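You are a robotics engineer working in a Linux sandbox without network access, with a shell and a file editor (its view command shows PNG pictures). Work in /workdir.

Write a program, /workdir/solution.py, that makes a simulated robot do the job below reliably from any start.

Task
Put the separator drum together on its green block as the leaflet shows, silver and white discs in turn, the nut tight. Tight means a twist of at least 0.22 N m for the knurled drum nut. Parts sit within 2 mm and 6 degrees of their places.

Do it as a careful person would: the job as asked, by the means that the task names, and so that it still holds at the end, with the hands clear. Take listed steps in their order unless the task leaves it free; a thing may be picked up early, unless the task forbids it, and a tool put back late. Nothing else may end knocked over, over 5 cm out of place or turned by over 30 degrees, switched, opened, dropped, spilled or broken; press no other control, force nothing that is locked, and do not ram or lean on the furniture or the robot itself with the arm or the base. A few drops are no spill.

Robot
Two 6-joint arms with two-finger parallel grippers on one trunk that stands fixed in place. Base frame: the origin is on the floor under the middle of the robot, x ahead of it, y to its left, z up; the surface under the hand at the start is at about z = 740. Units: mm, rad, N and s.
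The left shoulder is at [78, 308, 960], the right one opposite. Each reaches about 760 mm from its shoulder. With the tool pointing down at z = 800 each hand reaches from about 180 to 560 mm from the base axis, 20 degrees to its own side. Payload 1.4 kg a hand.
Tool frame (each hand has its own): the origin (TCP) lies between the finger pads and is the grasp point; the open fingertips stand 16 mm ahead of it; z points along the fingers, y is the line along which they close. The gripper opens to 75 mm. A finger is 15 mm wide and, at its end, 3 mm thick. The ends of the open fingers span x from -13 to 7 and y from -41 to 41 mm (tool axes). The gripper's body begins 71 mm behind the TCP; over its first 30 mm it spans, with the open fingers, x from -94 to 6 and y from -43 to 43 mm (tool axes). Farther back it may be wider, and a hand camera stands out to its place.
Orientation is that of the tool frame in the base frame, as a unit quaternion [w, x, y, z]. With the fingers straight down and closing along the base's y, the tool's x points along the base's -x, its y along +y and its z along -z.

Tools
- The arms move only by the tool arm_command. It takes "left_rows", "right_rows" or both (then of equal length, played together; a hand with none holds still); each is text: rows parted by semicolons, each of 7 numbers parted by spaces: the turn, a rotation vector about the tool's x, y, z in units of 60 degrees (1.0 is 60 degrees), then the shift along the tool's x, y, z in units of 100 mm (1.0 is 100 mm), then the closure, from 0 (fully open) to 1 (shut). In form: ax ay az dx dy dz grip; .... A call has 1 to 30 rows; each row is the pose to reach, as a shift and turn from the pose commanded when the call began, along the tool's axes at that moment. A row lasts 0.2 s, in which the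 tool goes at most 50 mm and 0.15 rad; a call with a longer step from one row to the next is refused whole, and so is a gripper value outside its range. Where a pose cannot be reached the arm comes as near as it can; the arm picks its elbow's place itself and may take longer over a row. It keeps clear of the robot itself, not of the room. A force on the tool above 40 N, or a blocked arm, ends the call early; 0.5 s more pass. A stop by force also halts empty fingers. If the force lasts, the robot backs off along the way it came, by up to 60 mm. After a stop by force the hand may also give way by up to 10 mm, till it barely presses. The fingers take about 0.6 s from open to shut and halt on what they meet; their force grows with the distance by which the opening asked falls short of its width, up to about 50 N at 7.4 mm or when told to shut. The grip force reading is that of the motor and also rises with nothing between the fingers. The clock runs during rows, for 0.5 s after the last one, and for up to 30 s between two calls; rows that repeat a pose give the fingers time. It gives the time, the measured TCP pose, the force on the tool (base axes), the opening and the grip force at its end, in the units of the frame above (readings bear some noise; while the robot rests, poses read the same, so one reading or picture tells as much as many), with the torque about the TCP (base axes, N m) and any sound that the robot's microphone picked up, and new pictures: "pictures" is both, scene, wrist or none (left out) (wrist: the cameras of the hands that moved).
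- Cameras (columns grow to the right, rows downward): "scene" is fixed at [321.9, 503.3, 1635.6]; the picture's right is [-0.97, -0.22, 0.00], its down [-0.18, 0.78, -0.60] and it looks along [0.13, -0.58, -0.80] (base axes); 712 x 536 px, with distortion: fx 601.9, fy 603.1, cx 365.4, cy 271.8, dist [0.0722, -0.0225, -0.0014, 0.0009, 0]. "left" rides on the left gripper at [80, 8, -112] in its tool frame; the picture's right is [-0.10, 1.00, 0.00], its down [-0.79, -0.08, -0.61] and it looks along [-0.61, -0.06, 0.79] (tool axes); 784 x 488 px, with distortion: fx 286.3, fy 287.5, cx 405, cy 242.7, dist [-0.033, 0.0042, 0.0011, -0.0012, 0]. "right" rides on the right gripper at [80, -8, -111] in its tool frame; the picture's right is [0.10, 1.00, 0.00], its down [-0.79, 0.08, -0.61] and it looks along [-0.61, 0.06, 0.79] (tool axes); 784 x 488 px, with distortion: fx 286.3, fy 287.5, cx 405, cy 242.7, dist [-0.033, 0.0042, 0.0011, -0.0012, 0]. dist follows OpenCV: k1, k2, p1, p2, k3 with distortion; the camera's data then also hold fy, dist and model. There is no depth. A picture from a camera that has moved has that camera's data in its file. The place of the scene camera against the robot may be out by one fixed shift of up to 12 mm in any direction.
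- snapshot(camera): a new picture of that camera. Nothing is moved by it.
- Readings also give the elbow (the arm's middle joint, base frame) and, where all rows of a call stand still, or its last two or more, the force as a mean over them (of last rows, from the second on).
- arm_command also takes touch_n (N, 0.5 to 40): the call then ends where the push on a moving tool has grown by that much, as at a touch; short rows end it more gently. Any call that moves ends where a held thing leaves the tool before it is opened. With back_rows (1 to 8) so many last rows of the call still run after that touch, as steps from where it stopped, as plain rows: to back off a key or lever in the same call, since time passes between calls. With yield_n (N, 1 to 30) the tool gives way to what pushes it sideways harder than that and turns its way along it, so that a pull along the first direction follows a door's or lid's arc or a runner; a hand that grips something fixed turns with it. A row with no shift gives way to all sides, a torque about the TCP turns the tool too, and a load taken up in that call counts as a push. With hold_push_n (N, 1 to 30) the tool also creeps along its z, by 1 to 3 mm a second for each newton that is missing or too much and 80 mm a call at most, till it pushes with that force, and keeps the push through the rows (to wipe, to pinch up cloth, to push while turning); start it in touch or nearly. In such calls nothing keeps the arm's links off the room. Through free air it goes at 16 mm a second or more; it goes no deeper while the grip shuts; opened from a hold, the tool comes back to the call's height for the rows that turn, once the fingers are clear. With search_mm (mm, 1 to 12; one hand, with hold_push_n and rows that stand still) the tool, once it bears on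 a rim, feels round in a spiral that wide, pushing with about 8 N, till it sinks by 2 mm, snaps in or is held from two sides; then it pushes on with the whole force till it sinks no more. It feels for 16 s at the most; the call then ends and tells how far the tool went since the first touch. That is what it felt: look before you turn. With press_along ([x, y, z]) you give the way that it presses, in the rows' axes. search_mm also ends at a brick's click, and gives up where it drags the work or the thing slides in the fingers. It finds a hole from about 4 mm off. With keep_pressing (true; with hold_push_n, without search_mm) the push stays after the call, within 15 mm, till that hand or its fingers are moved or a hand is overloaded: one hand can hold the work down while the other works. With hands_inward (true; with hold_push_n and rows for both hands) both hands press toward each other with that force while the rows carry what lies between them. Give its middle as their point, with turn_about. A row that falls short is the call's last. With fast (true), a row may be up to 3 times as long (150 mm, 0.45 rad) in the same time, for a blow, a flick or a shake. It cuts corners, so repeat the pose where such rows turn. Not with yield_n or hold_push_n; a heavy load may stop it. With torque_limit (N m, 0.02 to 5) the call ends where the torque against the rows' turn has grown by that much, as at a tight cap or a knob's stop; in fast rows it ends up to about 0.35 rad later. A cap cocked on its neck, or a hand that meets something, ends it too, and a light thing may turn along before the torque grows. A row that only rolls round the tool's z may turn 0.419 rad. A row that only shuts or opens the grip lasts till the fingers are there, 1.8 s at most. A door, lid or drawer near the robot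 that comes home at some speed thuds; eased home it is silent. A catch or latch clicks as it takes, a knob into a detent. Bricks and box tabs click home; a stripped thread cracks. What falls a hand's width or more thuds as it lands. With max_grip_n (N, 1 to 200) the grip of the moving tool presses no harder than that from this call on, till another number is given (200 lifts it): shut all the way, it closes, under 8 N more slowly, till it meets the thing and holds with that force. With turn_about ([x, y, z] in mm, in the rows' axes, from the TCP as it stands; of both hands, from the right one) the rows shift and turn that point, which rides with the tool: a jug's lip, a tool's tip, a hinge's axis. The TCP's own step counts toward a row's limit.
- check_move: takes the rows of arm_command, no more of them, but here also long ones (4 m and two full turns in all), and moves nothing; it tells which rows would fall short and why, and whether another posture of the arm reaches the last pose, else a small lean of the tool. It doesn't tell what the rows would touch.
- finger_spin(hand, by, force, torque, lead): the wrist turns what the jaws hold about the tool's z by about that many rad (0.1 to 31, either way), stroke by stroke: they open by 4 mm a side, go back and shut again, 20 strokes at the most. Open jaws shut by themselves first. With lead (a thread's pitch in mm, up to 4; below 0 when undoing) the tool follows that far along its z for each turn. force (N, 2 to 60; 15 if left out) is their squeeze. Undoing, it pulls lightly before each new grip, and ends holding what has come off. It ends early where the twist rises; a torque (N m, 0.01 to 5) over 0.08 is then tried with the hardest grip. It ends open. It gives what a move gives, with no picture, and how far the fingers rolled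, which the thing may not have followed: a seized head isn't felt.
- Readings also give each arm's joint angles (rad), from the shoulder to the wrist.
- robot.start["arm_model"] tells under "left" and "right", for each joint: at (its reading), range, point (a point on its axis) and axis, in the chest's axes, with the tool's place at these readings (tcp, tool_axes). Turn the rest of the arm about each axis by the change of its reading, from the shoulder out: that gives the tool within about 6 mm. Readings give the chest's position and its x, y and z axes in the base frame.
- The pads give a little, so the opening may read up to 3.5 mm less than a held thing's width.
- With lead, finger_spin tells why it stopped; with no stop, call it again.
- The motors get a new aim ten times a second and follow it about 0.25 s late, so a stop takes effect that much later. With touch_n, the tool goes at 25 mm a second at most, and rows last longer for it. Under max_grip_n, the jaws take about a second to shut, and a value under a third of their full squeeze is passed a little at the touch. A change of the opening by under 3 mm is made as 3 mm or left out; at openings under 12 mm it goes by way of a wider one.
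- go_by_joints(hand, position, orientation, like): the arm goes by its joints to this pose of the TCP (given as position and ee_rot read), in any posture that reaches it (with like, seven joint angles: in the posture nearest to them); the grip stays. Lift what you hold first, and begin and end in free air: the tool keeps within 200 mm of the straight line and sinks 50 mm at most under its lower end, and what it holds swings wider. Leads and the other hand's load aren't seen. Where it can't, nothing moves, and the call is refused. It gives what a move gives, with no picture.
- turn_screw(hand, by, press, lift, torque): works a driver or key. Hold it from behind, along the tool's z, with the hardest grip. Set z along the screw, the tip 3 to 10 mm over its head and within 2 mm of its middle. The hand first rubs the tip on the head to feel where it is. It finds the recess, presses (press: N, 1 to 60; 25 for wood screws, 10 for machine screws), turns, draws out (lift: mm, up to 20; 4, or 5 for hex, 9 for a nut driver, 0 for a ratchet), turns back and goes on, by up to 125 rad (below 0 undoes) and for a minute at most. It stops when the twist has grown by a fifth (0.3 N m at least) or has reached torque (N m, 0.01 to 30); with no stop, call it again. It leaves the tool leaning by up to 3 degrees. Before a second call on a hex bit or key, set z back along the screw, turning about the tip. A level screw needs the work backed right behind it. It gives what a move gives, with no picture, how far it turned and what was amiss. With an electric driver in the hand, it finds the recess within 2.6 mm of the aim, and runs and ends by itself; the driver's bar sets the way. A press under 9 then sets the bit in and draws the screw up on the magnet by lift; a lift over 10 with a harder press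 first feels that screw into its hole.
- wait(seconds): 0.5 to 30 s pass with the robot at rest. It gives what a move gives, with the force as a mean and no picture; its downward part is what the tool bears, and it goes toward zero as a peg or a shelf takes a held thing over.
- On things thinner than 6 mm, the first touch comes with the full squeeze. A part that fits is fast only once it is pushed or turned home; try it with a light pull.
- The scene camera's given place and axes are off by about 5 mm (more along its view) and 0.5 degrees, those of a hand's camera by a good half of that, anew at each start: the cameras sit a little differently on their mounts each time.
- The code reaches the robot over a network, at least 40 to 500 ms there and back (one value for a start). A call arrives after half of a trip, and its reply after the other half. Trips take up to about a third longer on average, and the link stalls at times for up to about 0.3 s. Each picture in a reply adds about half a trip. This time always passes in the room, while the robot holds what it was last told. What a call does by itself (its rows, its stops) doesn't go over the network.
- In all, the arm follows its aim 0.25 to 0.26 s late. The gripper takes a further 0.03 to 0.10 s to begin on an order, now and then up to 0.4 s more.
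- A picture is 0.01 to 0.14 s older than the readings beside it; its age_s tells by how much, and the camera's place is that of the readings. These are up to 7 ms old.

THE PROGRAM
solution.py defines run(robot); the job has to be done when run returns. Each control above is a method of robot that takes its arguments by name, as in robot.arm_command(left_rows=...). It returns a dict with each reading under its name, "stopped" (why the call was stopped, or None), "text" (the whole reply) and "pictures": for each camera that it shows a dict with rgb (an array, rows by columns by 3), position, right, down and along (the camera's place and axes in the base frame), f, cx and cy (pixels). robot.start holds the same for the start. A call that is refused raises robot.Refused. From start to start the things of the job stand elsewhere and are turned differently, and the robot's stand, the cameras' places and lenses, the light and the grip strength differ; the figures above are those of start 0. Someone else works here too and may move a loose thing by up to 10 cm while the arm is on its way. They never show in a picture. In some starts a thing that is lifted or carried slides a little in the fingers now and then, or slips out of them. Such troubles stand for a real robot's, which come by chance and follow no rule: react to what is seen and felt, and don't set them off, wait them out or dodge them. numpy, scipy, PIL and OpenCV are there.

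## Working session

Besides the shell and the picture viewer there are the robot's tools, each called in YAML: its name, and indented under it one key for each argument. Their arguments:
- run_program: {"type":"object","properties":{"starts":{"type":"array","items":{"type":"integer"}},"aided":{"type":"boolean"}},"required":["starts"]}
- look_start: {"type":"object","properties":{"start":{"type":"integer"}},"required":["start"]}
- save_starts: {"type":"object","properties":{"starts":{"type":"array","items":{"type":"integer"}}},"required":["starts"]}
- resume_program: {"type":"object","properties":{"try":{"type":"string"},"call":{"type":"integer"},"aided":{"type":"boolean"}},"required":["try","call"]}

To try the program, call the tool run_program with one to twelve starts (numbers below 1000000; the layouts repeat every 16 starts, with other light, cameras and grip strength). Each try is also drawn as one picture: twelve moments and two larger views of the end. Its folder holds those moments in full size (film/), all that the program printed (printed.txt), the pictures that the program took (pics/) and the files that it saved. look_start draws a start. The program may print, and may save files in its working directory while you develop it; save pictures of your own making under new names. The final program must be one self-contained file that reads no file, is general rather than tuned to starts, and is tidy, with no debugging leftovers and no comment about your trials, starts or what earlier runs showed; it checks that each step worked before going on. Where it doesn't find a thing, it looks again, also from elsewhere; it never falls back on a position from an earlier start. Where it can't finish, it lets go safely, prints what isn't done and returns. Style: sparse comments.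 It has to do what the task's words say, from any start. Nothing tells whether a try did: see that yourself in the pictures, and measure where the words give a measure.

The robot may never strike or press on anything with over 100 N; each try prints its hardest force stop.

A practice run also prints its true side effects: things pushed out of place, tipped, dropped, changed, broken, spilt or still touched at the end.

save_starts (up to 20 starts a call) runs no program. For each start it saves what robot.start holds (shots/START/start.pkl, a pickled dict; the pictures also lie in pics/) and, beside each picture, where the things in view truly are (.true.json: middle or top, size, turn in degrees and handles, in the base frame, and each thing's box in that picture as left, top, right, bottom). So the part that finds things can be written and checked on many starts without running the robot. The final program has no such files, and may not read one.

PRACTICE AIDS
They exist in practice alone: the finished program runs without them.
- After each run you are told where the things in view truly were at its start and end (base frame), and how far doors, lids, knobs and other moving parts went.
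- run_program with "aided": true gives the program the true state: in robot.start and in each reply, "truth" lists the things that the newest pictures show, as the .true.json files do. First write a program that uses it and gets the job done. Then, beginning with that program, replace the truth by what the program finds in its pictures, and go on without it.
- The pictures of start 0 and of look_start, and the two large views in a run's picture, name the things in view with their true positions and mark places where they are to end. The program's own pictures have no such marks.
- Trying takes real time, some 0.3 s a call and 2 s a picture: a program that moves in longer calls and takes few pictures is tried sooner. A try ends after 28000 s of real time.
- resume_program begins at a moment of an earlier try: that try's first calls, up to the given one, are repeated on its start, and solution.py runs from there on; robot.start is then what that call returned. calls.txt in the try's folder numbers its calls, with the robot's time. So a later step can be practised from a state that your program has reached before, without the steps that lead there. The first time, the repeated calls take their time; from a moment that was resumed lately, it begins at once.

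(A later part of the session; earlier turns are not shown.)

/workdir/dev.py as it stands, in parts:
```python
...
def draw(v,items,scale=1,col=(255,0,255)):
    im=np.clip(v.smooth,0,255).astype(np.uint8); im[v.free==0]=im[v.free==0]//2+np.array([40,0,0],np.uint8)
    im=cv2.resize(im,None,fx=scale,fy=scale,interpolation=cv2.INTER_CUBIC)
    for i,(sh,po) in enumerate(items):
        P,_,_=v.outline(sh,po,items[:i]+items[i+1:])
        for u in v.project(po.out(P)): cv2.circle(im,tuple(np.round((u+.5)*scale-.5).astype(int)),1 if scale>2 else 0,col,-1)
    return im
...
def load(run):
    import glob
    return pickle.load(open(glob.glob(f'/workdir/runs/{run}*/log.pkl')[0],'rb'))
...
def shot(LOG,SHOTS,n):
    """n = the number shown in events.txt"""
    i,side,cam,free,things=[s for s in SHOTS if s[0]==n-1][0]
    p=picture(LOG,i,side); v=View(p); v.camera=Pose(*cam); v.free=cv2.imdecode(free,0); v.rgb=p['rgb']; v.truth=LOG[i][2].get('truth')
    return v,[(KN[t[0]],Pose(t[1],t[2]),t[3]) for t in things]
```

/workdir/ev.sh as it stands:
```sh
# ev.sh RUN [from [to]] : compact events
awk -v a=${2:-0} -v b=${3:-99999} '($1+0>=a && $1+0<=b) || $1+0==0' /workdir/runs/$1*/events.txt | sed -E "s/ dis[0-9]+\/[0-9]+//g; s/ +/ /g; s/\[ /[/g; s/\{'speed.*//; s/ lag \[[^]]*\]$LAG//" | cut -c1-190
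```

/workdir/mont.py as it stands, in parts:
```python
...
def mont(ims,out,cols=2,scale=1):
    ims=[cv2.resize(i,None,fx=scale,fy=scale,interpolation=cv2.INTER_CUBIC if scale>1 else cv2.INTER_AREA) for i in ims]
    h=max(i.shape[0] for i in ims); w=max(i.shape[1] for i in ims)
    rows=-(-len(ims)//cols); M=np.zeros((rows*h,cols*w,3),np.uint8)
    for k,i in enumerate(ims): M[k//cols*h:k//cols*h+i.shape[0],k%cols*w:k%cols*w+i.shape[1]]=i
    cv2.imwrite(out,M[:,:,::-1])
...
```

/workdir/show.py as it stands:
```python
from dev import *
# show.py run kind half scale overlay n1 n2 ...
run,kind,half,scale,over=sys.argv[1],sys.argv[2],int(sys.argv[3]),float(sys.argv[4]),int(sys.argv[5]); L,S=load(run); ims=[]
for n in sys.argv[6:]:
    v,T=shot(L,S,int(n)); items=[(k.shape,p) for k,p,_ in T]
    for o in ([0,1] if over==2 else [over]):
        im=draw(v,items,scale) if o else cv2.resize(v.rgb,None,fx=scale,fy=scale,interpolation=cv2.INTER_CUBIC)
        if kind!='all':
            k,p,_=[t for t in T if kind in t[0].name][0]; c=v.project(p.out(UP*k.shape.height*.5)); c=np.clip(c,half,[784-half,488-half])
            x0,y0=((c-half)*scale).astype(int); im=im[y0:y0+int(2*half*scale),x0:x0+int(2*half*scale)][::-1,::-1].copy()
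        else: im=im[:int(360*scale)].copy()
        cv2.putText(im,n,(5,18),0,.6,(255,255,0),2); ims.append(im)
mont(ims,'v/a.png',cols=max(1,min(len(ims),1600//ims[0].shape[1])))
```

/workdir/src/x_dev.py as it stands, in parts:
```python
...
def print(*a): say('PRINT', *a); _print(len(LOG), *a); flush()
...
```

run_program:
  starts: [56,57,58,59,60,61,62,63]
  aided: true

```text
start 56: the program ran to its end; ended at 1316 s after 517 calls; force stops 0; side effects: none; picture: runs/035_start56/film.png
truly, at the start (base frame, mm): green drum block middle [516.0, -34.0, 752.0], turned -36.0 degrees; drum bottom middle [537.0, -184.0, 794.0], turned 12.0 degrees; rubber sealing ring middle [443.0, -310.0, 761.0], turned 0.0 degrees; disc holder middle [537.0, -310.0, 775.0], turned 0.0 degrees; silver disc middle [363.0, 209.0, 768.0], turned 3.0 degrees; white disc middle [367.0, 129.0, 768.0], turned 3.0 degrees; silver disc middle [433.0, 293.0, 768.0], turned 3.0 degrees; white disc middle [511.0, 217.0, 768.0], turned 3.0 degrees; silver disc middle [515.0, 137.0, 768.0], turned 3.0 degrees; white disc middle [441.0, 133.0, 768.0], turned 3.0 degrees; silver disc middle [359.0, 289.0, 768.0], turned 3.0 degrees; red dividing cone middle [437.0, 213.0, 773.0], turned 3.0 degrees; drum cover middle [419.0, -214.0, 779.0], turned 75.0 degrees; knurled drum nut middle [497.0, -248.0, 756.0], turned 0.0 degrees; peg board middle [437.0, 213.0, 760.0], turned 3.0 degrees; noodle machine crank middle [574.0, 694.0, 927.0], turned to 0.0 degrees (shut 0.0, open 360.0)
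truly, at the end (base frame, mm): green drum block middle [516.0, -34.0, 752.0], turned -36.0 degrees; drum bottom middle [517.0, -34.0, 800.0], turned 55.0 degrees; rubber sealing ring middle [517.0, -34.0, 772.0], turned 44.0 degrees; disc holder middle [517.0, -34.0, 798.0], turned 33.0 degrees; silver disc middle [517.0, -35.0, 790.0], turned -15.0 degrees; white disc middle [517.0, -34.0, 786.0], turned -20.0 degrees; silver disc middle [517.0, -35.0, 798.0], turned -33.0 degrees; white disc middle [518.0, -35.0, 794.0], turned -23.0 degrees; silver disc middle [517.0, -34.0, 802.0], turned -46.0 degrees; white disc middle [479.0, 121.0, 756.0], turned 180.0 degrees; silver disc middle [517.0, -34.0, 782.0], turned -32.0 degrees; red dividing cone middle [437.0, 213.0, 773.0], turned 3.0 degrees; drum cover middle [419.0, -214.0, 779.0], turned 75.0 degrees; knurled drum nut middle [497.0, -248.0, 756.0], turned 0.0 degrees; peg board middle [437.0, 213.0, 760.0], turned 3.0 degrees; white drying board middle [485.0, -250.0, 749.0], turned 0.0 degrees
truly, parts that move: noodle machine crank turns from 0 (shut) to 360 (open) degrees: 0 at the start, 0 to 0 on the way, 0 at the end
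71 HARNESS: the sealing ring left the tool; trying again
72 the sealing ring is not in the fingers; trying again
135 HARNESS: the disc holder left the tool; trying again
136 the disc holder is not in the fingers; trying again
180 HARNESS: the disc left the tool; trying again
181 the disc is not in the fingers; trying again
349 HARNESS: the disc left the tool; trying again
350 the disc is not in the fingers; trying again
378 the disc is not where it was; trying again
388 the disc is not where it was; trying again
433 the disc is not where it was; trying again
445 the disc is not where it was; trying again
457 the disc is not where it was; trying again
469 the disc is not where it was; trying again
481 the disc is not where it was; trying again
493 the disc is not where it was; trying again
505 the disc is not where it was; trying again
517 the disc is not where it was
517 Not done: silver disc 7, red cone, drum cover, drum nut, tightening

start 57: the program ran to its end; ended at 1115 s after 562 calls; force stops 0; side effects: none; picture: runs/035_start57/film.png
truly, at the start (base frame, mm): green drum block middle [464.0, -71.0, 752.0], turned -89.0 degrees; drum bottom middle [515.0, -204.0, 794.0], turned 105.0 degrees; rubber sealing ring middle [443.0, -360.0, 761.0], turned 0.0 degrees; disc holder middle [537.0, -360.0, 775.0], turned 0.0 degrees; silver disc middle [381.0, 156.0, 768.0], turned -2.0 degrees; white disc middle [378.0, 76.0, 768.0], turned -2.0 degrees; silver disc middle [458.0, 233.0, 768.0], turned -2.0 degrees; white disc middle [529.0, 151.0, 768.0], turned -2.0 degrees; silver disc middle [526.0, 71.0, 768.0], turned -2.0 degrees; white disc middle [452.0, 74.0, 768.0], turned -2.0 degrees; silver disc middle [384.0, 236.0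, 768.0], turned -2.0 degrees; red dividing cone middle [455.0, 154.0, 773.0], turned -2.0 degrees; drum cover middle [402.0, -238.0, 779.0], turned -140.0 degrees; knurled drum nut middle [497.0, -298.0, 756.0], turned 0.0 degrees; white drying board middle [485.0, -300.0, 749.0], turned 0.0 degrees; noodle machine crank middle [574.0, 644.0, 927.0], turned to 0.0 degrees (shut 0.0, open 360.0)
truly, at the end (base frame, mm): green drum block middle [464.0, -71.0, 752.0], turned -89.0 degrees; drum bottom middle [464.0, -72.0, 800.0], turned 91.0 degrees; rubber sealing ring middle [463.0, -72.0, 772.0], turned 65.0 degrees; drum cover middle [464.0, -72.0, 803.0], turned -120.0 degrees; knurled drum nut middle [464.0, -72.0, 849.0], turned 30.0 degrees; white drying board middle [485.0, -300.0, 749.0], turned 0.0 degrees; peg board middle [455.0, 154.0, 760.0], turned -2.0 degrees; noodle machine crank middle [574.0, 644.0, 927.0], turned to 0.0 degrees (shut 0.0, open 360.0)
truly, parts that move: noodle machine crank turns from 0 (shut) to 360 (open) degrees: 0 at the start, 0 to 0 on the way, 0 at the end
66 HARNESS: the sealing ring left the tool; trying again
67 the sealing ring is not in the fingers; trying again
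132 HARNESS: the disc holder left the tool; trying again
133 the disc holder is not in the fingers; trying again
179 HARNESS: the disc left the tool; trying again
180 the disc is not in the fingers; trying again
343 HARNESS: the disc left the tool; trying again
344 the disc is not in the fingers; trying again
421 HARNESS: the red cone left the tool; trying again
422 the red cone is not in the fingers; trying again
477 HARNESS: the drum cover left the tool; trying again
478 the drum cover is not in the fingers; trying again
523 HARNESS: the drum nut left the tool; trying again
524 the drum nut is not in the fingers; trying again
562 The drum is together and its nut is tight.

start 58: the program ran to its end; ended at 605 s after 227 calls; force stops 0; side effects: none; picture: runs/035_start58/film.png
truly, at the start (base frame, mm): green drum block middle [502.0, 73.0, 752.0], turned -86.0 degrees; drum bottom middle [529.0, -55.0, 794.0], turned -120.0 degrees; rubber sealing ring middle [443.0, -210.0, 761.0], turned 0.0 degrees; disc holder middle [537.0, -210.0, 775.0], turned 0.0 degrees; silver disc middle [408.0, 298.0, 768.0], turned -9.0 degrees; white disc middle [396.0, 219.0, 768.0], turned -9.0 degrees; silver disc middle [493.0, 366.0, 768.0], turned -9.0 degrees; white disc middle [554.0, 276.0, 768.0], turned -9.0 degrees; silver disc middle [542.0, 197.0, 768.0], turned -9.0 degrees; white disc middle [469.0, 208.0, 768.0], turned -9.0 degrees; silver disc middle [420.0, 377.0, 768.0], turned -9.0 degrees; red dividing cone middle [481.0, 287.0, 773.0], turned -9.0 degrees; drum cover middle [445.0, -304.0, 774.0], turned 71.0 degrees; knurled drum nut middle [497.0, -148.0, 756.0], turned 0.0 degrees; peg board middle [481.0, 287.0, 760.0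], turned -9.0 degrees; white drying board middle [485.0, -150.0, 749.0], turned 0.0 degrees
truly, at the end (base frame, mm): green drum block middle [502.0, 73.0, 752.0], turned -86.0 degrees; drum bottom middle [529.0, -54.0, 794.0], turned -114.0 degrees; rubber sealing ring middle [443.0, -210.0, 761.0], turned 0.0 degrees; disc holder middle [537.0, -210.0, 775.0], turned 0.0 degrees; silver disc middle [408.0, 298.0, 768.0], turned -9.0 degrees; white disc middle [396.0, 219.0, 768.0], turned -9.0 degrees; silver disc middle [493.0, 366.0, 768.0], turned -9.0 degrees; white disc middle [554.0, 276.0, 768.0], turned -9.0 degrees; silver disc middle [542.0, 197.0, 768.0], turned -9.0 degrees; white disc middle [469.0, 208.0, 768.0], turned -9.0 degrees; silver disc middle [420.0, 377.0, 768.0], turned -9.0 degrees; red dividing cone middle [481.0, 287.0, 773.0], turned -9.0 degrees; drum cover middle [445.0, -304.0, 774.0], turned 71.0 degrees; knurled drum nut middle [497.0, -148.0, 756.0], turned 0.0 degrees; peg board middle [481.0, 287.0, 760.0], turned -9.0 degrees; white drying board middle [485.0, -150.0, 749.0], turned 0.0 degrees
39 the block is not where it was; trying again
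70 the block is not where it was; trying again
101 the block is not where it was; trying again
125 the block is not where it was; trying again
146 the block is not where it was; trying again
167 the block is not where it was; trying again
192 the block is not where it was; trying again
217 the block is not where it was
217 Not done: drum bottom, sealing ring, disc holder, silver disc 1, white disc 2, silver disc 3, white disc 4, silver disc 5, white disc 6, silver disc 7, red cone, drum cover, drum nut, tightening

start 59: the program ran to its end; ended at 2246 s after 850 calls; force stops 0; side effects: none; picture: runs/035_start59/film.png
truly, at the start (base frame, mm): green drum block middle [511.0, -120.0, 752.0], turned 149.0 degrees; drum bottom middle [544.0, -256.0, 794.0], turned -65.0 degrees; rubber sealing ring middle [443.0, -410.0, 761.0], turned 0.0 degrees; disc holder middle [537.0, -410.0, 775.0], turned 0.0 degrees; silver disc middle [400.0, 135.0, 768.0], turned -8.0 degrees; white disc middle [389.0, 56.0, 768.0], turned -8.0 degrees; silver disc middle [484.0, 204.0, 768.0], turned -8.0 degrees; white disc middle [547.0, 115.0, 768.0], turned -8.0 degrees; silver disc middle [536.0, 35.0, 768.0], turned -8.0 degrees; white disc middle [462.0, 46.0, 768.0], turned -8.0 degrees; silver disc middle [411.0, 214.0, 768.0], turned -8.0 degrees; red dividing cone middle [473.0, 125.0, 773.0], turned -8.0 degrees; drum cover middle [358.0, -296.0, 774.0], turned 7.0 degrees; knurled drum nut middle [529.0, -342.0, 756.0], turned 148.0 degrees; white drying board middle [485.0, -350.0, 749.0], turned 0.0 degrees; noodle tray middle [560.0, 650.0, 852.0], turned 0.0 degrees
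truly, at the end (base frame, mm): green drum block middle [511.0, -120.0, 752.0], turned 149.0 degrees; drum bottom middle [512.0, -120.0, 800.0], turned -31.0 degrees; rubber sealing ring middle [512.0, -120.0, 772.0], turned 55.0 degrees; disc holder middle [512.0, -120.0, 798.0], turned 40.0 degrees; silver disc middle [512.0, -120.0, 782.0], turned -44.0 degrees; white disc middle [513.0, -120.0, 786.0], turned -33.0 degrees; silver disc middle [513.0, -120.0, 806.0], turned -40.0 degrees; white disc middle [513.0, -121.0, 802.0], turned -42.0 degrees; silver disc middle [513.0, -121.0, 790.0], turned -21.0 degrees; white disc middle [513.0, -120.0, 794.0], turned -27.0 degrees; silver disc middle [513.0, -121.0, 798.0], turned -36.0 degrees; red dividing cone middle [512.0, -120.0, 815.0], turned -31.0 degrees; drum cover middle [192.0, -296.0, 770.0], turned 89.0 degrees; knurled drum nut middle [529.0, -342.0, 756.0], turned 148.0 degrees; white drying board middle [485.0, -350.0, 749.0], turned 0.0 degrees; noodle machine crank middle [574.0, 594.0, 927.0], turned to 0.0 degrees (shut 0.0, open 360.0)
truly, parts that move: noodle machine crank turns from 0 (shut) to 360 (open) degrees: 0 at the start, 0 to 0 on the way, 0 at the end
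60 HARNESS: the sealing ring left the tool; trying again
61 the sealing ring is not in the fingers; trying again
100 the disc holder is not where it was; trying again
118 HARNESS: the disc holder left the tool; trying again
119 the disc holder is not in the fingers; trying again
167 HARNESS: the disc left the tool; trying again
168 the disc is not in the fingers; trying again
323 HARNESS: the disc left the tool; trying again
324 the disc is not in the fingers; trying again
405 HARNESS: the red cone left the tool; trying again
406 the red cone is not in the fingers; trying again
464 HARNESS: the drum cover left the tool; trying again
465 the drum cover is not in the fingers; trying again
529 a drum cover is nowhere to be seen; trying again
593 a drum cover is nowhere to be seen; trying again
657 a drum cover is nowhere to be seen; trying again
721 a drum cover is nowhere to be seen; trying again
785 a drum cover is nowhere to be seen; trying again
849 a drum cover is nowhere to be seen
849 Not done: drum cover, drum nut, tightening

start 60: the program ran to its end; ended at 1134 s after 481 calls; force stops 0; side effects: none; picture: runs/035_start60/film.png
truly, at the start (base frame, mm): green drum block middle [512.0, -9.0, 752.0], turned -93.0 degrees; drum bottom middle [535.0, -170.0, 794.0], turned 14.0 degrees; rubber sealing ring middle [446.0, -300.0, 761.0], turned 2.0 degrees; disc holder middle [540.0, -296.0, 775.0], turned 2.0 degrees; silver disc middle [367.0, 244.0, 768.0], turned -18.0 degrees; white disc middle [343.0, 168.0, 768.0], turned -18.0 degrees; silver disc middle [462.0, 297.0, 768.0], turned -18.0 degrees; white disc middle [508.0, 198.0, 768.0], turned -18.0 degrees; silver disc middle [483.0, 122.0, 768.0], turned -18.0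 degrees; white disc middle [413.0, 145.0, 768.0], turned -18.0 degrees; silver disc middle [392.0, 320.0, 768.0], turned -18.0 degrees; red dividing cone middle [438.0, 221.0, 773.0], turned -18.0 degrees; drum cover middle [420.0, -199.0, 779.0], turned -7.0 degrees; knurled drum nut middle [498.0, -236.0, 756.0], turned 2.0 degrees; white drying board middle [486.0, -238.0, 749.0], turned 2.0 degrees; peg board middle [438.0, 221.0, 760.0], turned -18.0 degrees
truly, at the end (base frame, mm): green drum block middle [512.0, -9.0, 752.0], turned -93.0 degrees; drum bottom middle [512.0, -8.0, 800.0], turned -2.0 degrees; rubber sealing ring middle [512.0, -8.0, 772.0], turned 49.0 degrees; disc holder middle [613.0, -281.0, 759.0], turned -135.0 degrees; silver disc middle [367.0, 244.0, 768.0], turned -18.0 degrees; white disc middle [343.0, 168.0, 768.0], turned -18.0 degrees; silver disc middle [462.0, 297.0, 768.0], turned -18.0 degrees; white disc middle [508.0, 198.0, 768.0], turned -18.0 degrees; silver disc middle [483.0, 122.0, 768.0], turned -18.0 degrees; white disc middle [413.0, 145.0, 768.0], turned -18.0 degrees; silver disc middle [392.0, 320.0, 768.0], turned -18.0 degrees; red dividing cone middle [438.0, 221.0, 773.0], turned -18.0 degrees; drum cover middle [420.0, -199.0, 779.0], turned -7.0 degrees; knurled drum nut middle [498.0, -236.0, 756.0], turned 2.0 degrees; peg board middle [438.0, 221.0, 760.0], turned -18.0 degrees; white drying board middle [486.0, -238.0, 749.0], turned 2.0 degrees
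55 HARNESS: the sealing ring left the tool; trying again
56 the sealing ring is not in the fingers; trying again
117 HARNESS: the disc holder left the tool; trying again
118 the disc holder is not in the fingers; trying again
180 a disc holder is nowhere to be seen; trying again
240 a disc holder is nowhere to be seen; trying again
300 a disc holder is nowhere to be seen; trying again
360 a disc holder is nowhere to be seen; trying again
420 a disc holder is nowhere to be seen; trying again
480 a disc holder is nowhere to be seen
480 Not done: disc holder, silver disc 1, white disc 2, silver disc 3, white disc 4, silver disc 5, white disc 6, silver disc 7, red cone, drum cover, drum nut, tightening

start 61: the program ran to its end; ended at 705 s after 373 calls; force stops 0; side effects: none; picture: runs/035_start61/film.png
truly, at the start (base frame, mm): green drum block middle [433.0, -105.0, 752.0], turned -180.0 degrees; drum bottom middle [570.0, -289.0, 794.0], turned -87.0 degrees; rubber sealing ring middle [443.0, -360.0, 761.0], turned 0.0 degrees; disc holder middle [537.0, -360.0, 775.0], turned 0.0 degrees; silver disc middle [372.0, 189.0, 768.0], turned -17.0 degrees; white disc middle [349.0, 112.0, 768.0], turned -17.0 degrees; silver disc middle [465.0, 244.0, 768.0], turned -17.0 degrees; white disc middle [514.0, 147.0, 768.0], turned -17.0 degrees; silver disc middle [491.0, 70.0, 768.0], turned -17.0 degrees; white disc middle [420.0, 91.0, 768.0], turned -17.0 degrees; silver disc middle [394.0, 265.0, 768.0], turned -17.0 degrees; red dividing cone middle [443.0, 168.0, 773.0], turned -17.0 degrees; drum cover middle [559.0, -121.0, 769.0], turned 29.0 degrees; knurled drum nut middle [428.0, -249.0, 756.0], turned -7.0 degrees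; white drying board middle [485.0, -300.0, 749.0], turned 0.0 degrees; noodle machine crank middle [574.0, 644.0, 927.0], turned to 0.0 degrees (shut 0.0, open 360.0)
truly, at the end (base frame, mm): green drum block middle [434.0, -105.0, 752.0], turned -180.0 degrees; drum bottom middle [434.0, -105.0, 800.0], turned -89.0 degrees; rubber sealing ring middle [440.0, -118.0, 775.0], turned 51.0 degrees; disc holder middle [435.0, -105.0, 802.0], turned 44.0 degrees; silver disc middle [372.0, 189.0, 768.0], turned -17.0 degrees; white disc middle [349.0, 112.0, 768.0], turned -17.0 degrees; silver disc middle [465.0, 244.0, 768.0], turned -17.0 degrees; white disc middle [514.0, 147.0, 768.0], turned -17.0 degrees; silver disc middle [491.0, 70.0, 768.0], turned -17.0 degrees; white disc middle [420.0, 91.0, 768.0], turned -17.0 degrees; silver disc middle [394.0, 265.0, 768.0], turned -17.0 degrees; red dividing cone middle [443.0, 168.0, 773.0], turned -17.0 degrees; drum cover middle [559.0, -121.0, 769.0], turned 29.0 degrees; knurled drum nut middle [428.0, -249.0, 756.0], turned -7.0 degrees; white drying board middle [485.0, -300.0, 749.0], turned 0.0 degrees; peg board middle [443.0, 168.0, 760.0], turned -17.0 degrees
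truly, parts that move: noodle machine crank turns from 0 (shut) to 360 (open) degrees: 0 at the start, 0 to 0 on the way, 0 at the end
11 the drum bottom is not where it was; trying again
79 HARNESS: the sealing ring left the tool; trying again
80 the sealing ring is not in the fingers; trying again
191 HARNESS: the disc holder left the tool; trying again
192 the disc holder is not in the fingers; trying again
236 the disc holder is not seated; trying again
248 stopped in row 6 (right hand): the held thing left the tool; the commanded pose is now the measured one; trying again
249 the disc holder is not in the fingers; trying again
288 the disc holder is not seated; trying again
335 the disc holder is not seated; trying again
373 the disc holder is not seated
373 Not done: disc holder, silver disc 1, white disc 2, silver disc 3, white disc 4, silver disc 5, white disc 6, silver disc 7, red cone, drum cover, drum nut, tightening

start 62: the program ran to its end; ended at 273 s after 84 calls; force stops 0; side effects: none; picture: runs/035_start62/film.png
truly, at the start (base frame, mm): green drum block middle [473.0, -72.0, 752.0], turned -9.0 degrees; drum bottom middle [596.0, -142.0, 784.0], turned -179.0 degrees; rubber sealing ring middle [493.0, -360.0, 761.0], turned 0.0 degrees; disc holder middle [587.0, -360.0, 775.0], turned 0.0 degrees; silver disc middle [419.0, 148.0, 768.0], turned 17.0 degrees; white disc middle [441.0, 72.0, 768.0], turned 17.0 degrees; silver disc middle [467.0, 246.0, 768.0], turned 17.0 degrees; white disc middle [560.0, 190.0, 768.0], turned 17.0 degrees; silver disc middle [583.0, 114.0, 768.0], turned 17.0 degrees; white disc middle [512.0, 93.0, 768.0], turned 17.0 degrees; silver disc middle [396.0, 225.0, 768.0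], turned 17.0 degrees; red dividing cone middle [490.0, 169.0, 773.0], turned 17.0 degrees; drum cover middle [416.0, -275.0, 775.0], turned 62.0 degrees; knurled drum nut middle [517.0, -279.0, 756.0], turned -122.0 degrees; white drying board middle [535.0, -300.0, 749.0], turned 0.0 degrees; peg board middle [490.0, 169.0, 760.0], turned 17.0 degrees
truly, at the end (base frame, mm): green drum block middle [473.0, -72.0, 752.0], turned -9.0 degrees; drum bottom middle [629.0, -132.0, 784.0], turned -179.0 degrees; rubber sealing ring middle [493.0, -360.0, 761.0], turned 0.0 degrees; disc holder middle [587.0, -360.0, 775.0], turned 0.0 degrees; silver disc middle [419.0, 148.0, 768.0], turned 17.0 degrees; white disc middle [441.0, 72.0, 768.0], turned 17.0 degrees; silver disc middle [467.0, 246.0, 768.0], turned 17.0 degrees; white disc middle [560.0, 190.0, 768.0], turned 17.0 degrees; silver disc middle [583.0, 114.0, 768.0], turned 17.0 degrees; white disc middle [512.0, 93.0, 768.0], turned 17.0 degrees; silver disc middle [396.0, 225.0, 768.0], turned 17.0 degrees; red dividing cone middle [490.0, 169.0, 773.0], turned 17.0 degrees; drum cover middle [416.0, -275.0, 775.0], turned 62.0 degrees; knurled drum nut middle [517.0, -279.0, 756.0], turned -122.0 degrees; white drying board middle [535.0, -300.0, 749.0], turned 0.0 degrees; peg board middle [490.0, 169.0, 760.0], turned 17.0 degrees
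25 the block is not where it was; trying again
32 the block is not where it was; trying again
39 the block is not where it was; trying again
46 the block is not where it was; trying again
53 the block is not where it was; trying again
60 the block is not where it was; trying again
67 the block is not where it was; trying again
74 the block is not where it was
74 Not done: drum bottom, sealing ring, disc holder, silver disc 1, white disc 2, silver disc 3, white disc 4, silver disc 5, white disc 6, silver disc 7, red cone, drum cover, drum nut, tightening

start 63: the program ran to its end; ended at 1026 s after 565 calls; force stops 0; side effects: none; picture: runs/035_start63/film.png
truly, at the start (base frame, mm): green drum block middle [507.0, -32.0, 752.0], turned 173.0 degrees; drum bottom middle [537.0, -184.0, 794.0], turned 12.0 degrees; rubber sealing ring middle [443.0, -310.0, 761.0], turned 0.0 degrees; disc holder middle [537.0, -310.0, 775.0], turned 0.0 degrees; silver disc middle [420.0, 176.0, 768.0], turned -4.0 degrees; white disc middle [414.0, 96.0, 768.0], turned -4.0 degrees; silver disc middle [500.0, 250.0, 768.0], turned -4.0 degrees; white disc middle [568.0, 164.0, 768.0], turned -4.0 degrees; silver disc middle [562.0, 85.0, 768.0], turned -4.0 degrees; white disc middle [488.0, 90.0, 768.0], turned -4.0 degrees; silver disc middle [426.0, 255.0, 768.0], turned -4.0 degrees; red dividing cone middle [494.0, 170.0, 773.0], turned -4.0 degrees; drum cover middle [388.0, -189.0, 779.0], turned -93.0 degrees; knurled drum nut middle [497.0, -248.0, 756.0], turned 0.0 degrees; noodle machine crank middle [574.0, 694.0, 927.0], turned to 0.0 degrees (shut 0.0, open 360.0); peg board middle [494.0, 170.0, 760.0], turned -4.0 degrees
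truly, at the end (base frame, mm): green drum block middle [507.0, -32.0, 752.0], turned 173.0 degrees; drum bottom middle [507.0, -32.0, 800.0], turned -6.0 degrees; rubber sealing ring middle [507.0, -33.0, 772.0], turned 45.0 degrees; drum cover middle [507.0, -32.0, 803.0], turned -83.0 degrees; knurled drum nut middle [507.0, -32.0, 849.0], turned 23.0 degrees; white drying board middle [485.0, -250.0, 749.0], turned 0.0 degrees; peg board middle [494.0, 170.0, 760.0], turned -4.0 degrees; noodle machine crank middle [574.0, 694.0, 927.0], turned to 0.0 degrees (shut 0.0, open 360.0)
truly, parts that move: noodle machine crank turns from 0 (shut) to 360 (open) degrees: 0 at the start, 0 to 0 on the way, 0 at the end
99 HARNESS: the sealing ring left the tool; trying again
100 the sealing ring is not in the fingers; trying again
151 HARNESS: the disc holder left the tool; trying again
152 the disc holder is not in the fingers; trying again
199 HARNESS: the disc left the tool; trying again
200 the disc is not in the fingers; trying again
354 HARNESS: the disc left the tool; trying again
355 the disc is not in the fingers; trying again
425 HARNESS: the red cone left the tool; trying again
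426 the red cone is not in the fingers; trying again
469 HARNESS: the drum cover left the tool; trying again
470 the drum cover is not in the fingers; trying again
511 HARNESS: the drum nut left the tool; trying again
512 the drum nut is not in the fingers; trying again
565 The drum is together and its nut is tight.
```

```bash
cd /workdir
sh ev.sh 035_start62 0 39 | grep -vE " move | grip |CHECKP|found (dis|red|seal|drum [nc])" | cut -c1-150; echo; sh ev.sh 035_start58 0 70 | grep -E "found block|PRINT|look|PLAN" | cut -c1-130 | head -30
```

```text
 3 look r jump [-0. -0.1 0. ] 
 3 found block [466.3 -66.9 740. ] tilt 0 0.57 (array([-6.7, 5.1, -0.1]), 0)
 5 look r jump [-1.5 1.1 -0.2] blo57/1 rin49/0 nut58/0 cov58/0
 7 look l jump [-4.1 0.2 2.9] blo59/5
 9 look r jump [-0.4 -0.4 0.1] blo56/0 con51/8 rin52/0 nut57/0 cov59/0
 11 look l jump [0.3 -0.1 -0.2] blo58/2 con48/0
 13 look r jump [-0.6 -0.2 0.5] blo53/1 con50/2 rin57/0 nut57/1
 13 found drum bottom [590.9 -140.7 743.4] tilt 0 0.41 (array([-5.1, 1.3, 3.7]), 0)
 13 STEP fit_bottom []
 13 PLAN drum bottom [590.9 -140.7 743.4] right swing 0 pitch 30 [] drum bottom
 17 ASTRAY drum bottom [2.5 -0.5 -2.8 0. -0. 0. ]
 17 look r jump [-0.2 0.7 -1. ] bot47/1
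 19 look r jump [0. 0.1 -0.7] blo51/1 bot48/0
 20 dip True 0.8 -> 0.8 [0. 0. 0.]
 23 look r jump [0. -0.2 -0.3] blo55/1 bot50/0
 23 held drum bottom seen50 local [19.1 0.2 48. ] at [592.5 -141.5 767. ] tilt 0.5 open 12.1 true tilt 1 err [0.1 -1.7 0.5]
 25 look r jump [0.5 -0.3 1. ] con54/3 UNSEEN:block UNSEEN:block
 25 held drum bottom UNSEEN local [19.1 0.2 48. ] at [471.1 -70.5 823.9] tilt 0.1 open 10.2 true tilt 0 err [2.3 0.6 42.4]
 25 PRINT the block is not where it was; trying again
 28 look l jump [-3.8 -1.9 -2.4] cov58/1
 28 held drum bottom UNSEEN local [19.1 0.2 47.9] at [298.4 -387. 895. ] tilt 20.3 open 10.2 true tilt 20 err [14.9 -6. 40.6]
 28 found block anywhere [471.5 -70.6 740. ] tilt 0 0.59 (array([-1.5, 1.4, -0.1]), 0)
 32 look r jump [-0.6 -0.4 -1. ] con53/2 UNSEEN:block UNSEEN:block
 32 held drum bottom UNSEEN local [19.1 0.2 47.9] at [471.3 -69.1 823.5] tilt 0.2 open 10.2 true tilt 1 err [1.8 0.4 42.8]
 32 PRINT the block is not where it was; trying again
 35 look l jump [0.2 -0.3 -0.4] cov57/0
 35 held drum bottom UNSEEN local [19.1 0.2 47.9] at [297.3 -385.4 894.4] tilt 20.2 open 10.2 true tilt 20 err [14.6 -5.6 40. ]
 35 found block anywhere [471.5 -70.5 740. ] tilt 0 0.60 (array([-1.5, 1.6, -0.1]), 0)
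 39 look r jump [0.2 -0.6 -0.4] con53/2 UNSEEN:block UNSEEN:block
 39 held drum bottom UNSEEN local [19.2 0.2 47.9] at [470.9 -69.7 824. ] tilt 0.2 open 10.2 true tilt 0 err [2.5 0.7 43.4]
 39 PRINT the block is not where it was; trying again

 3 look r jump [0. 0.1 -0.2] 
 3 found block [498.4 76.6 740. ] tilt 0 0.61 (array([-3.6, 3.6, -0.1]), 0)
 5 look r jump [0.2 -0.2 0.1] blo60/0 hol79/0 rin72/0 nut70/0 cov61/0 bot46/0
 7 look l jump [-2.4 -0.7 4.3] blo62/3 rin46/0 bot49/1
 7 PLAN drum bottom [528.7 -55.8 750.2] left swing 0 pitch 35 [] drum bottom
 11 look l jump [0.3 1.1 -6.1] hol76/0 rin55/0 nut66/0 cov45/1 bot51/3
 13 look l jump [0.4 0.6 -1.1] hol73/0 rin54/0 nut72/0 cov46/0 bot53/1
 17 look l jump [0.1 0. 0.2] hol74/0 rin54/0 nut69/0 cov43/0 bot49/0
 19 look l jump [0.2 0.1 0.9] blo48/1 hol73/0 rin49/1 nut69/0 cov39/0 bot54/14
 22 look r jump [2. -4.7 -1.8] blo57/4 con44/4 bot57/8
 24 look r jump [-0.7 -0.3 -0.4] blo57/0 con44/1 bot56/1
 26 look r jump [-0.7 -0.2 -0.3] blo56/0 con41/1 bot54/0
 28 look r jump [-0.6 -0.3 -0.2] blo57/1 con43/1 bot58/1
 31 look l jump [-0.1 -0. -0.9] blo35/0 hol74/1 nut68/0 bot67/2
 39 look l jump [0.1 -0.4 -0.1] hol68/0 nut66/0 bot60/0 UNSEEN:block UNSEEN:block
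 39 PRINT the block is not where it was; trying again
 42 look r jump [-1.3 -0.3 -2.8] 
 42 found block anywhere [502.5 72.2 739.9] tilt 0 0.56 (array([0.5, -0.8, -0.2]), 0)
 46 look l jump [0.2 0.6 -1. ] blo48/1 hol73/0 rin49/0 nut71/0 cov44/0
 49 look r jump [0.3 -1.1 -0.4] blo59/0 con42/5 bot59/3
 51 look r jump [-0.5 -0.3 -0.4] blo58/0 con44/2 bot57/0
 53 look r jump [-0.5 -0.3 -0.4] blo57/0 con42/0 bot56/1
 55 look r jump [-0.3 -0.1 -0.5] blo57/1 con46/3 bot58/0
 58 look l jump [-0.3 -0.4 -0.3] blo35/1 hol74/1 nut71/0 bot62/15
 70 look l jump [0. -0.1 0.3] hol70/1 nut69/0 bot63/3 UNSEEN:block UNSEEN:block
 70 PRINT the block is not where it was; trying again
```

```bash
cd /workdir && cat > t30.py <<'EOF'
from dev import *
ims=[]
for run,ns in (('035_start62',(23,25)),('035_start58',(19,39))):
    L,S=load(run)
    for n in ns:
        v,T=shot(L,S,n); im=draw(v,[(k.shape,p) for k,p,_ in T],2)[40:620,380:1180].copy(); cv2.putText(im,run[-2:]+' %d'%n,(5,20),0,.7,(255,255,0),2); ims.append(im)
mont(ims,'v/a.png',cols=2)
EOF
OMP_NUM_THREADS=1 python3 t30.py; python3 - <<'EOF'
import pickle
L,S=pickle.load(open('/workdir/runs/035_start62/log.pkl','rb'))
for i in range(19,26):
    n,kw,r=L[i]; t=[t for t in r.get('truth') or [] if t['name']=='drum bottom']
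    print(i+1,kw.get('right_rows','').count(';')+1,r['t'],r['right_position'],r['right_opening'],r['right_grasp_force'],t and (t[0]['centre'],t[0]['tilt']))
EOF
```

```text
20 7 45.4 [589.8, -144.1, 795.9] 55.1 0.1 ([596.0, -142.0, 784.0], 0)
21 3 47.0 [590.2, -144.3, 795.0] 12.1 60.5 ([596.0, -142.0, 784.0], 0)
22 10 49.6 [589.1, -142.1, 824.0] 12.1 59.5 ([595.0, -142.0, 811.0], 1)
23 1 50.4 [589.2, -142.1, 824.2] 12.1 60.1 ([595.0, -142.0, 811.0], 1)
24 28 56.8 [466.1, -69.8, 878.5] 10.2 59.3 ([471.0, -73.0, 826.0], 0)
25 1 57.6 [466.2, -69.7, 878.4] 10.2 59.9 ([471.0, -73.0, 826.0], 0)
26 22 63.0 [309.4, -393.9, 945.3] 10.2 60.1 ([298.0, -385.0, 896.0], 20)
```

View /workdir/v/a.png

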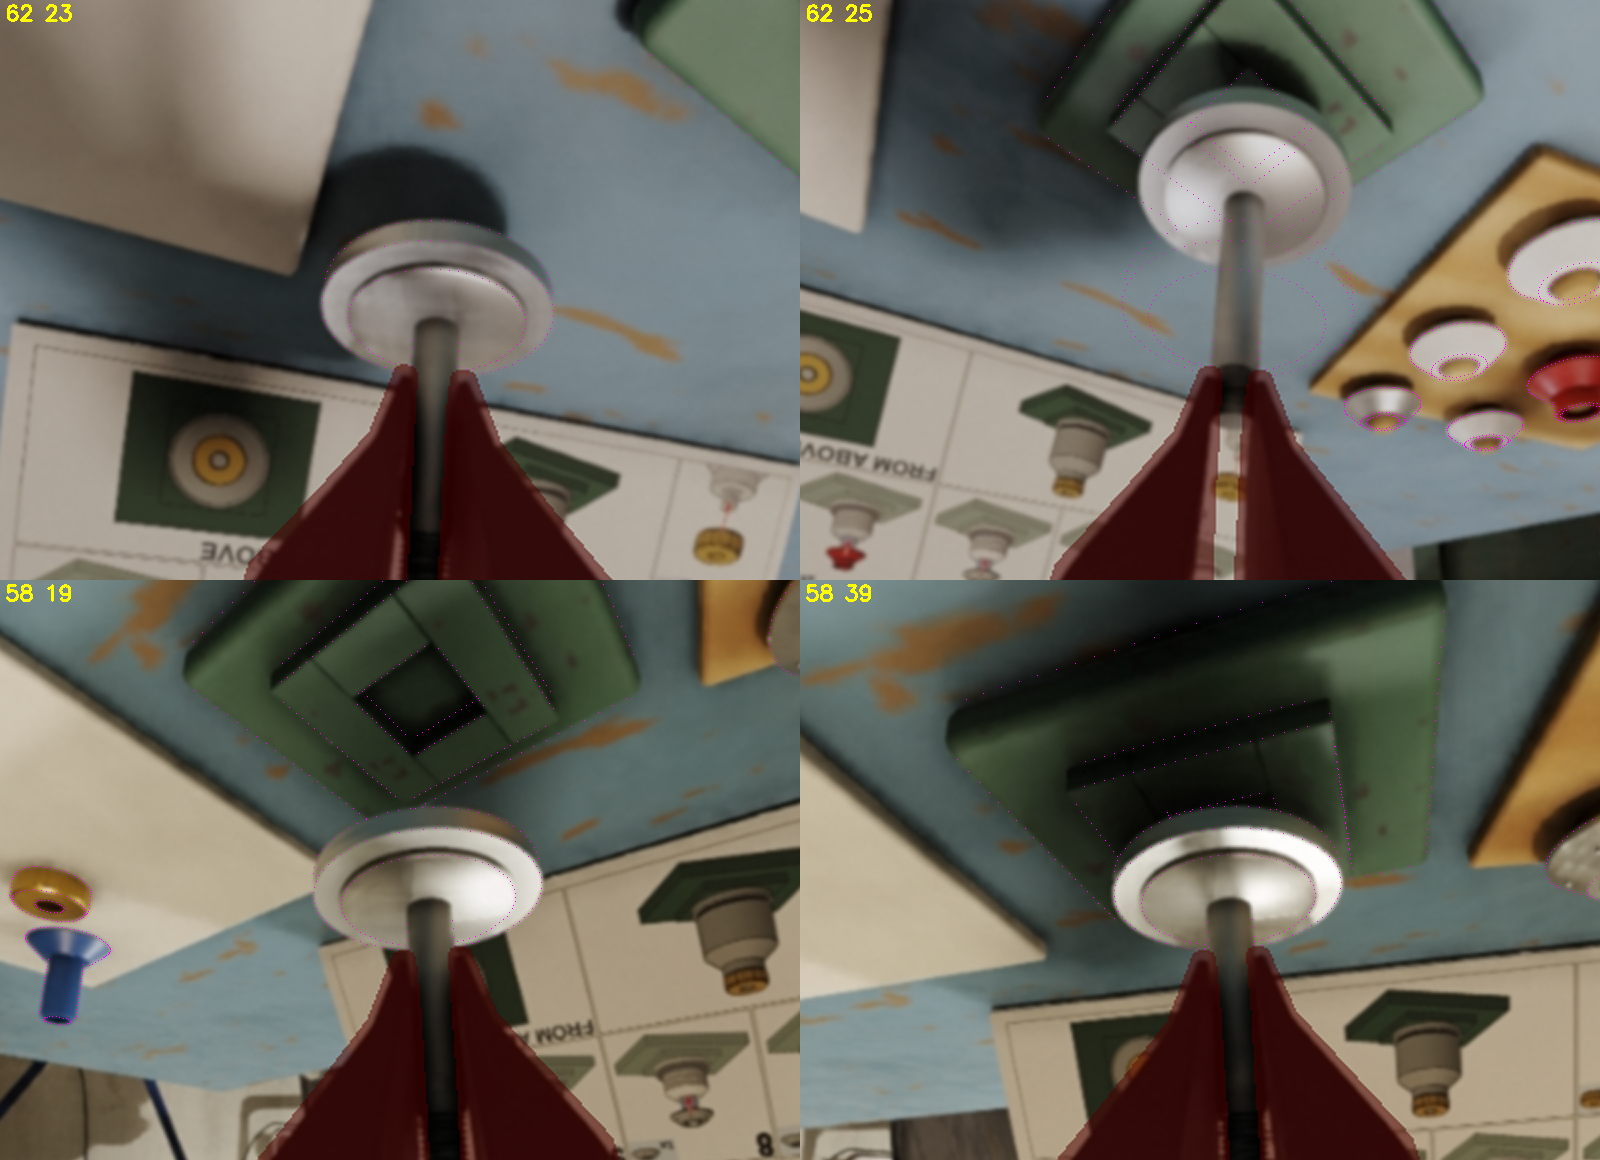

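```bash
cd /workdir
sh ev.sh 035_start61 79 182 | grep -vE " move | grip |CHECKP|trim|STEP" | sed -E 's/array//g; s/jump \[[^]]*\] //' | cut -c1-150 | head -60
```

```text
 79 PRINT HARNESS: the sealing ring left the tool; trying again
 80 PRINT the sealing ring is not in the fingers; trying again
 84 look r blo54/0 hol75/0 nut61/0 cov53/0 bot54/0
 84 found sealing ring anywhere [444.6 -361.4 757.9] tilt 0 0.59 (([4.5, -3.4, -0.8]), 0)
 84 PLAN sealing ring [444.6 -361.4 757.9] right swing 0 pitch 25 [] rubber sealing ring
 88 look r rin68/0 nut52/0 cov50/0
 90 look r rin68/0 nut54/0 cov49/0
 93 dip True 1.4 -> 0.7 [-0.3 0.1 -0.7]
 96 look r rin72/3 nut54/2 cov51/0
 96 held sealing ring seen72 local [2.3 27.9 17.5] at [442.1 -358. 788.6] tilt 2.5 open 3.5 true tilt 2 err [-0.6 0.1 0. ]
 99 look r blo54/0 con52/3 rin67/3 cov50/0 bot56/0
 99 held sealing ring seen67 local [2.4 27.9 17.2] at [438.8 -110.2 868.4] tilt 0.0 open 3.5 true tilt 0 err [-0. 0. -0.2]
101 look r blo51/4 con47/1 rin70/2 nut66/0 cov45/1 bot57/2
101 held sealing ring seen70 local [2.4 27.8 17. ] at [439.1 -108.9 792.5] tilt 0.3 open 3.5 true tilt 0 err [-0.6 0.3 -0.1]
107 look r blo49/5 con45/5 rin69/2 nut66/0 cov37/0 bot52/1
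107 held sealing ring seen69 local [2.4 27.8 16.8] at [440.7 -109.2 779.7] tilt 0.1 open 3.5 true tilt 0 err [-1. -0. 0.1]
112 look r blo51/3 con47/3 rin69/2 nut67/1 cov39/0 bot50/1
112 held sealing ring seen69 local [2.4 27.8 16.7] at [441.8 -108.7 780.4] tilt 0.3 open 3.5 true tilt 0 err [-0.9 -0.5 -0.2]
114 dip True 7.2 -> -0.3 [-3. -1.3 -7.5]
121 ASTRAY sealing ring [1.1 -4.3 0.3 3.8 0.7 -0. ]
121 look r blo47/0 con40/2 rin49/11 nut58/6 cov48/1 bot47/5
121 ring_seated False
121 == REPORT sealing ring seen local [1.1 -4.3 15.4] tilt 3.8 ('rubber sealing ring', ([0., -5.]), [769.0, 780.0], 4, 46.0)
123 look r blo47/0 con52/1 rin55/1 cov45/0 bot61/4
126 look r blo52/6 con45/2 rin48/0 nut63/2 cov40/0 bot48/0
129 dip True 8.5 -> 0.6 [-2.5 -2.9 -7.9]
134 look r blo42/0 con38/1 nut57/1 cov45/1 bot41/0 UNSEEN:sealing ring
137 look l blo35/1 hol65/2 nut56/2 cov52/1 bot42/3 UNSEEN:sealing ring
137 ring_seated False
137 == REPORT sealing ring UNSEEN local [0. 0. 15.1] tilt 0.0 ('rubber sealing ring', ([1., -12.]), [765.0, 782.0], 9, 46.0)
140 look r blo44/2 cov47/0 bot50/3
144 look r blo37/5 cov47/3 UNSEEN:drum bottom
149 look r blo38/1 cov44/1 bot44/4
155 look r blo36/1 cov46/0 bot43/0
158 dip True 8.7 -> 0.4 [-3.5 -1.5 -8.3]
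163 look r blo44/0 con41/2 nut60/1 cov46/0 bot41/0 UNSEEN:sealing ring
166 ASTRAY sealing ring [-4.2 -2.1 0.8 1.4 -1.4 -0. ]
166 look l blo35/1 hol68/2 rin34/7 nut54/0 cov57/1 bot45/10
166 ring_seated False
166 == REPORT sealing ring seen local [-4.2 -2.1 15.9] tilt 2.0 ('rubber sealing ring', ([1., -12.]), [765.0, 782.0], 9, 46.0)
168 look l blo45/6 hol75/3 nut76/0 cov53/2 bot54/3
170 look l blo39/5 cov45/0 bot54/0
172 dip True 8.6 -> -2.9 [-2.8 3. -11.6]
177 ASTRAY sealing ring [-0.8 0.4 -3.8 1.3 0.6 0. ]
177 look l blo38/1 hol68/0 rin33/3 nut51/0 cov55/1 bot45/4
177 ring_seated True
177 == REPORT sealing ring seen local [-1.1 0.9 12.4] tilt 0.5 ('rubber sealing ring', ([4., -12.]), [765.0, 782.0], 9, 49.0)
177 PLAN disc holder [540.5 -364.3 749.6] right swing 0 pitch 20 [] disc holder
181 look r hol71/0 cov48/2
```

```bash
cd /workdir && OMP_NUM_THREADS=1 python3 show.py 035_start61 bottom 100 2 1 112 121 123 126 134 137 163 177
```

```text
(no output)
```

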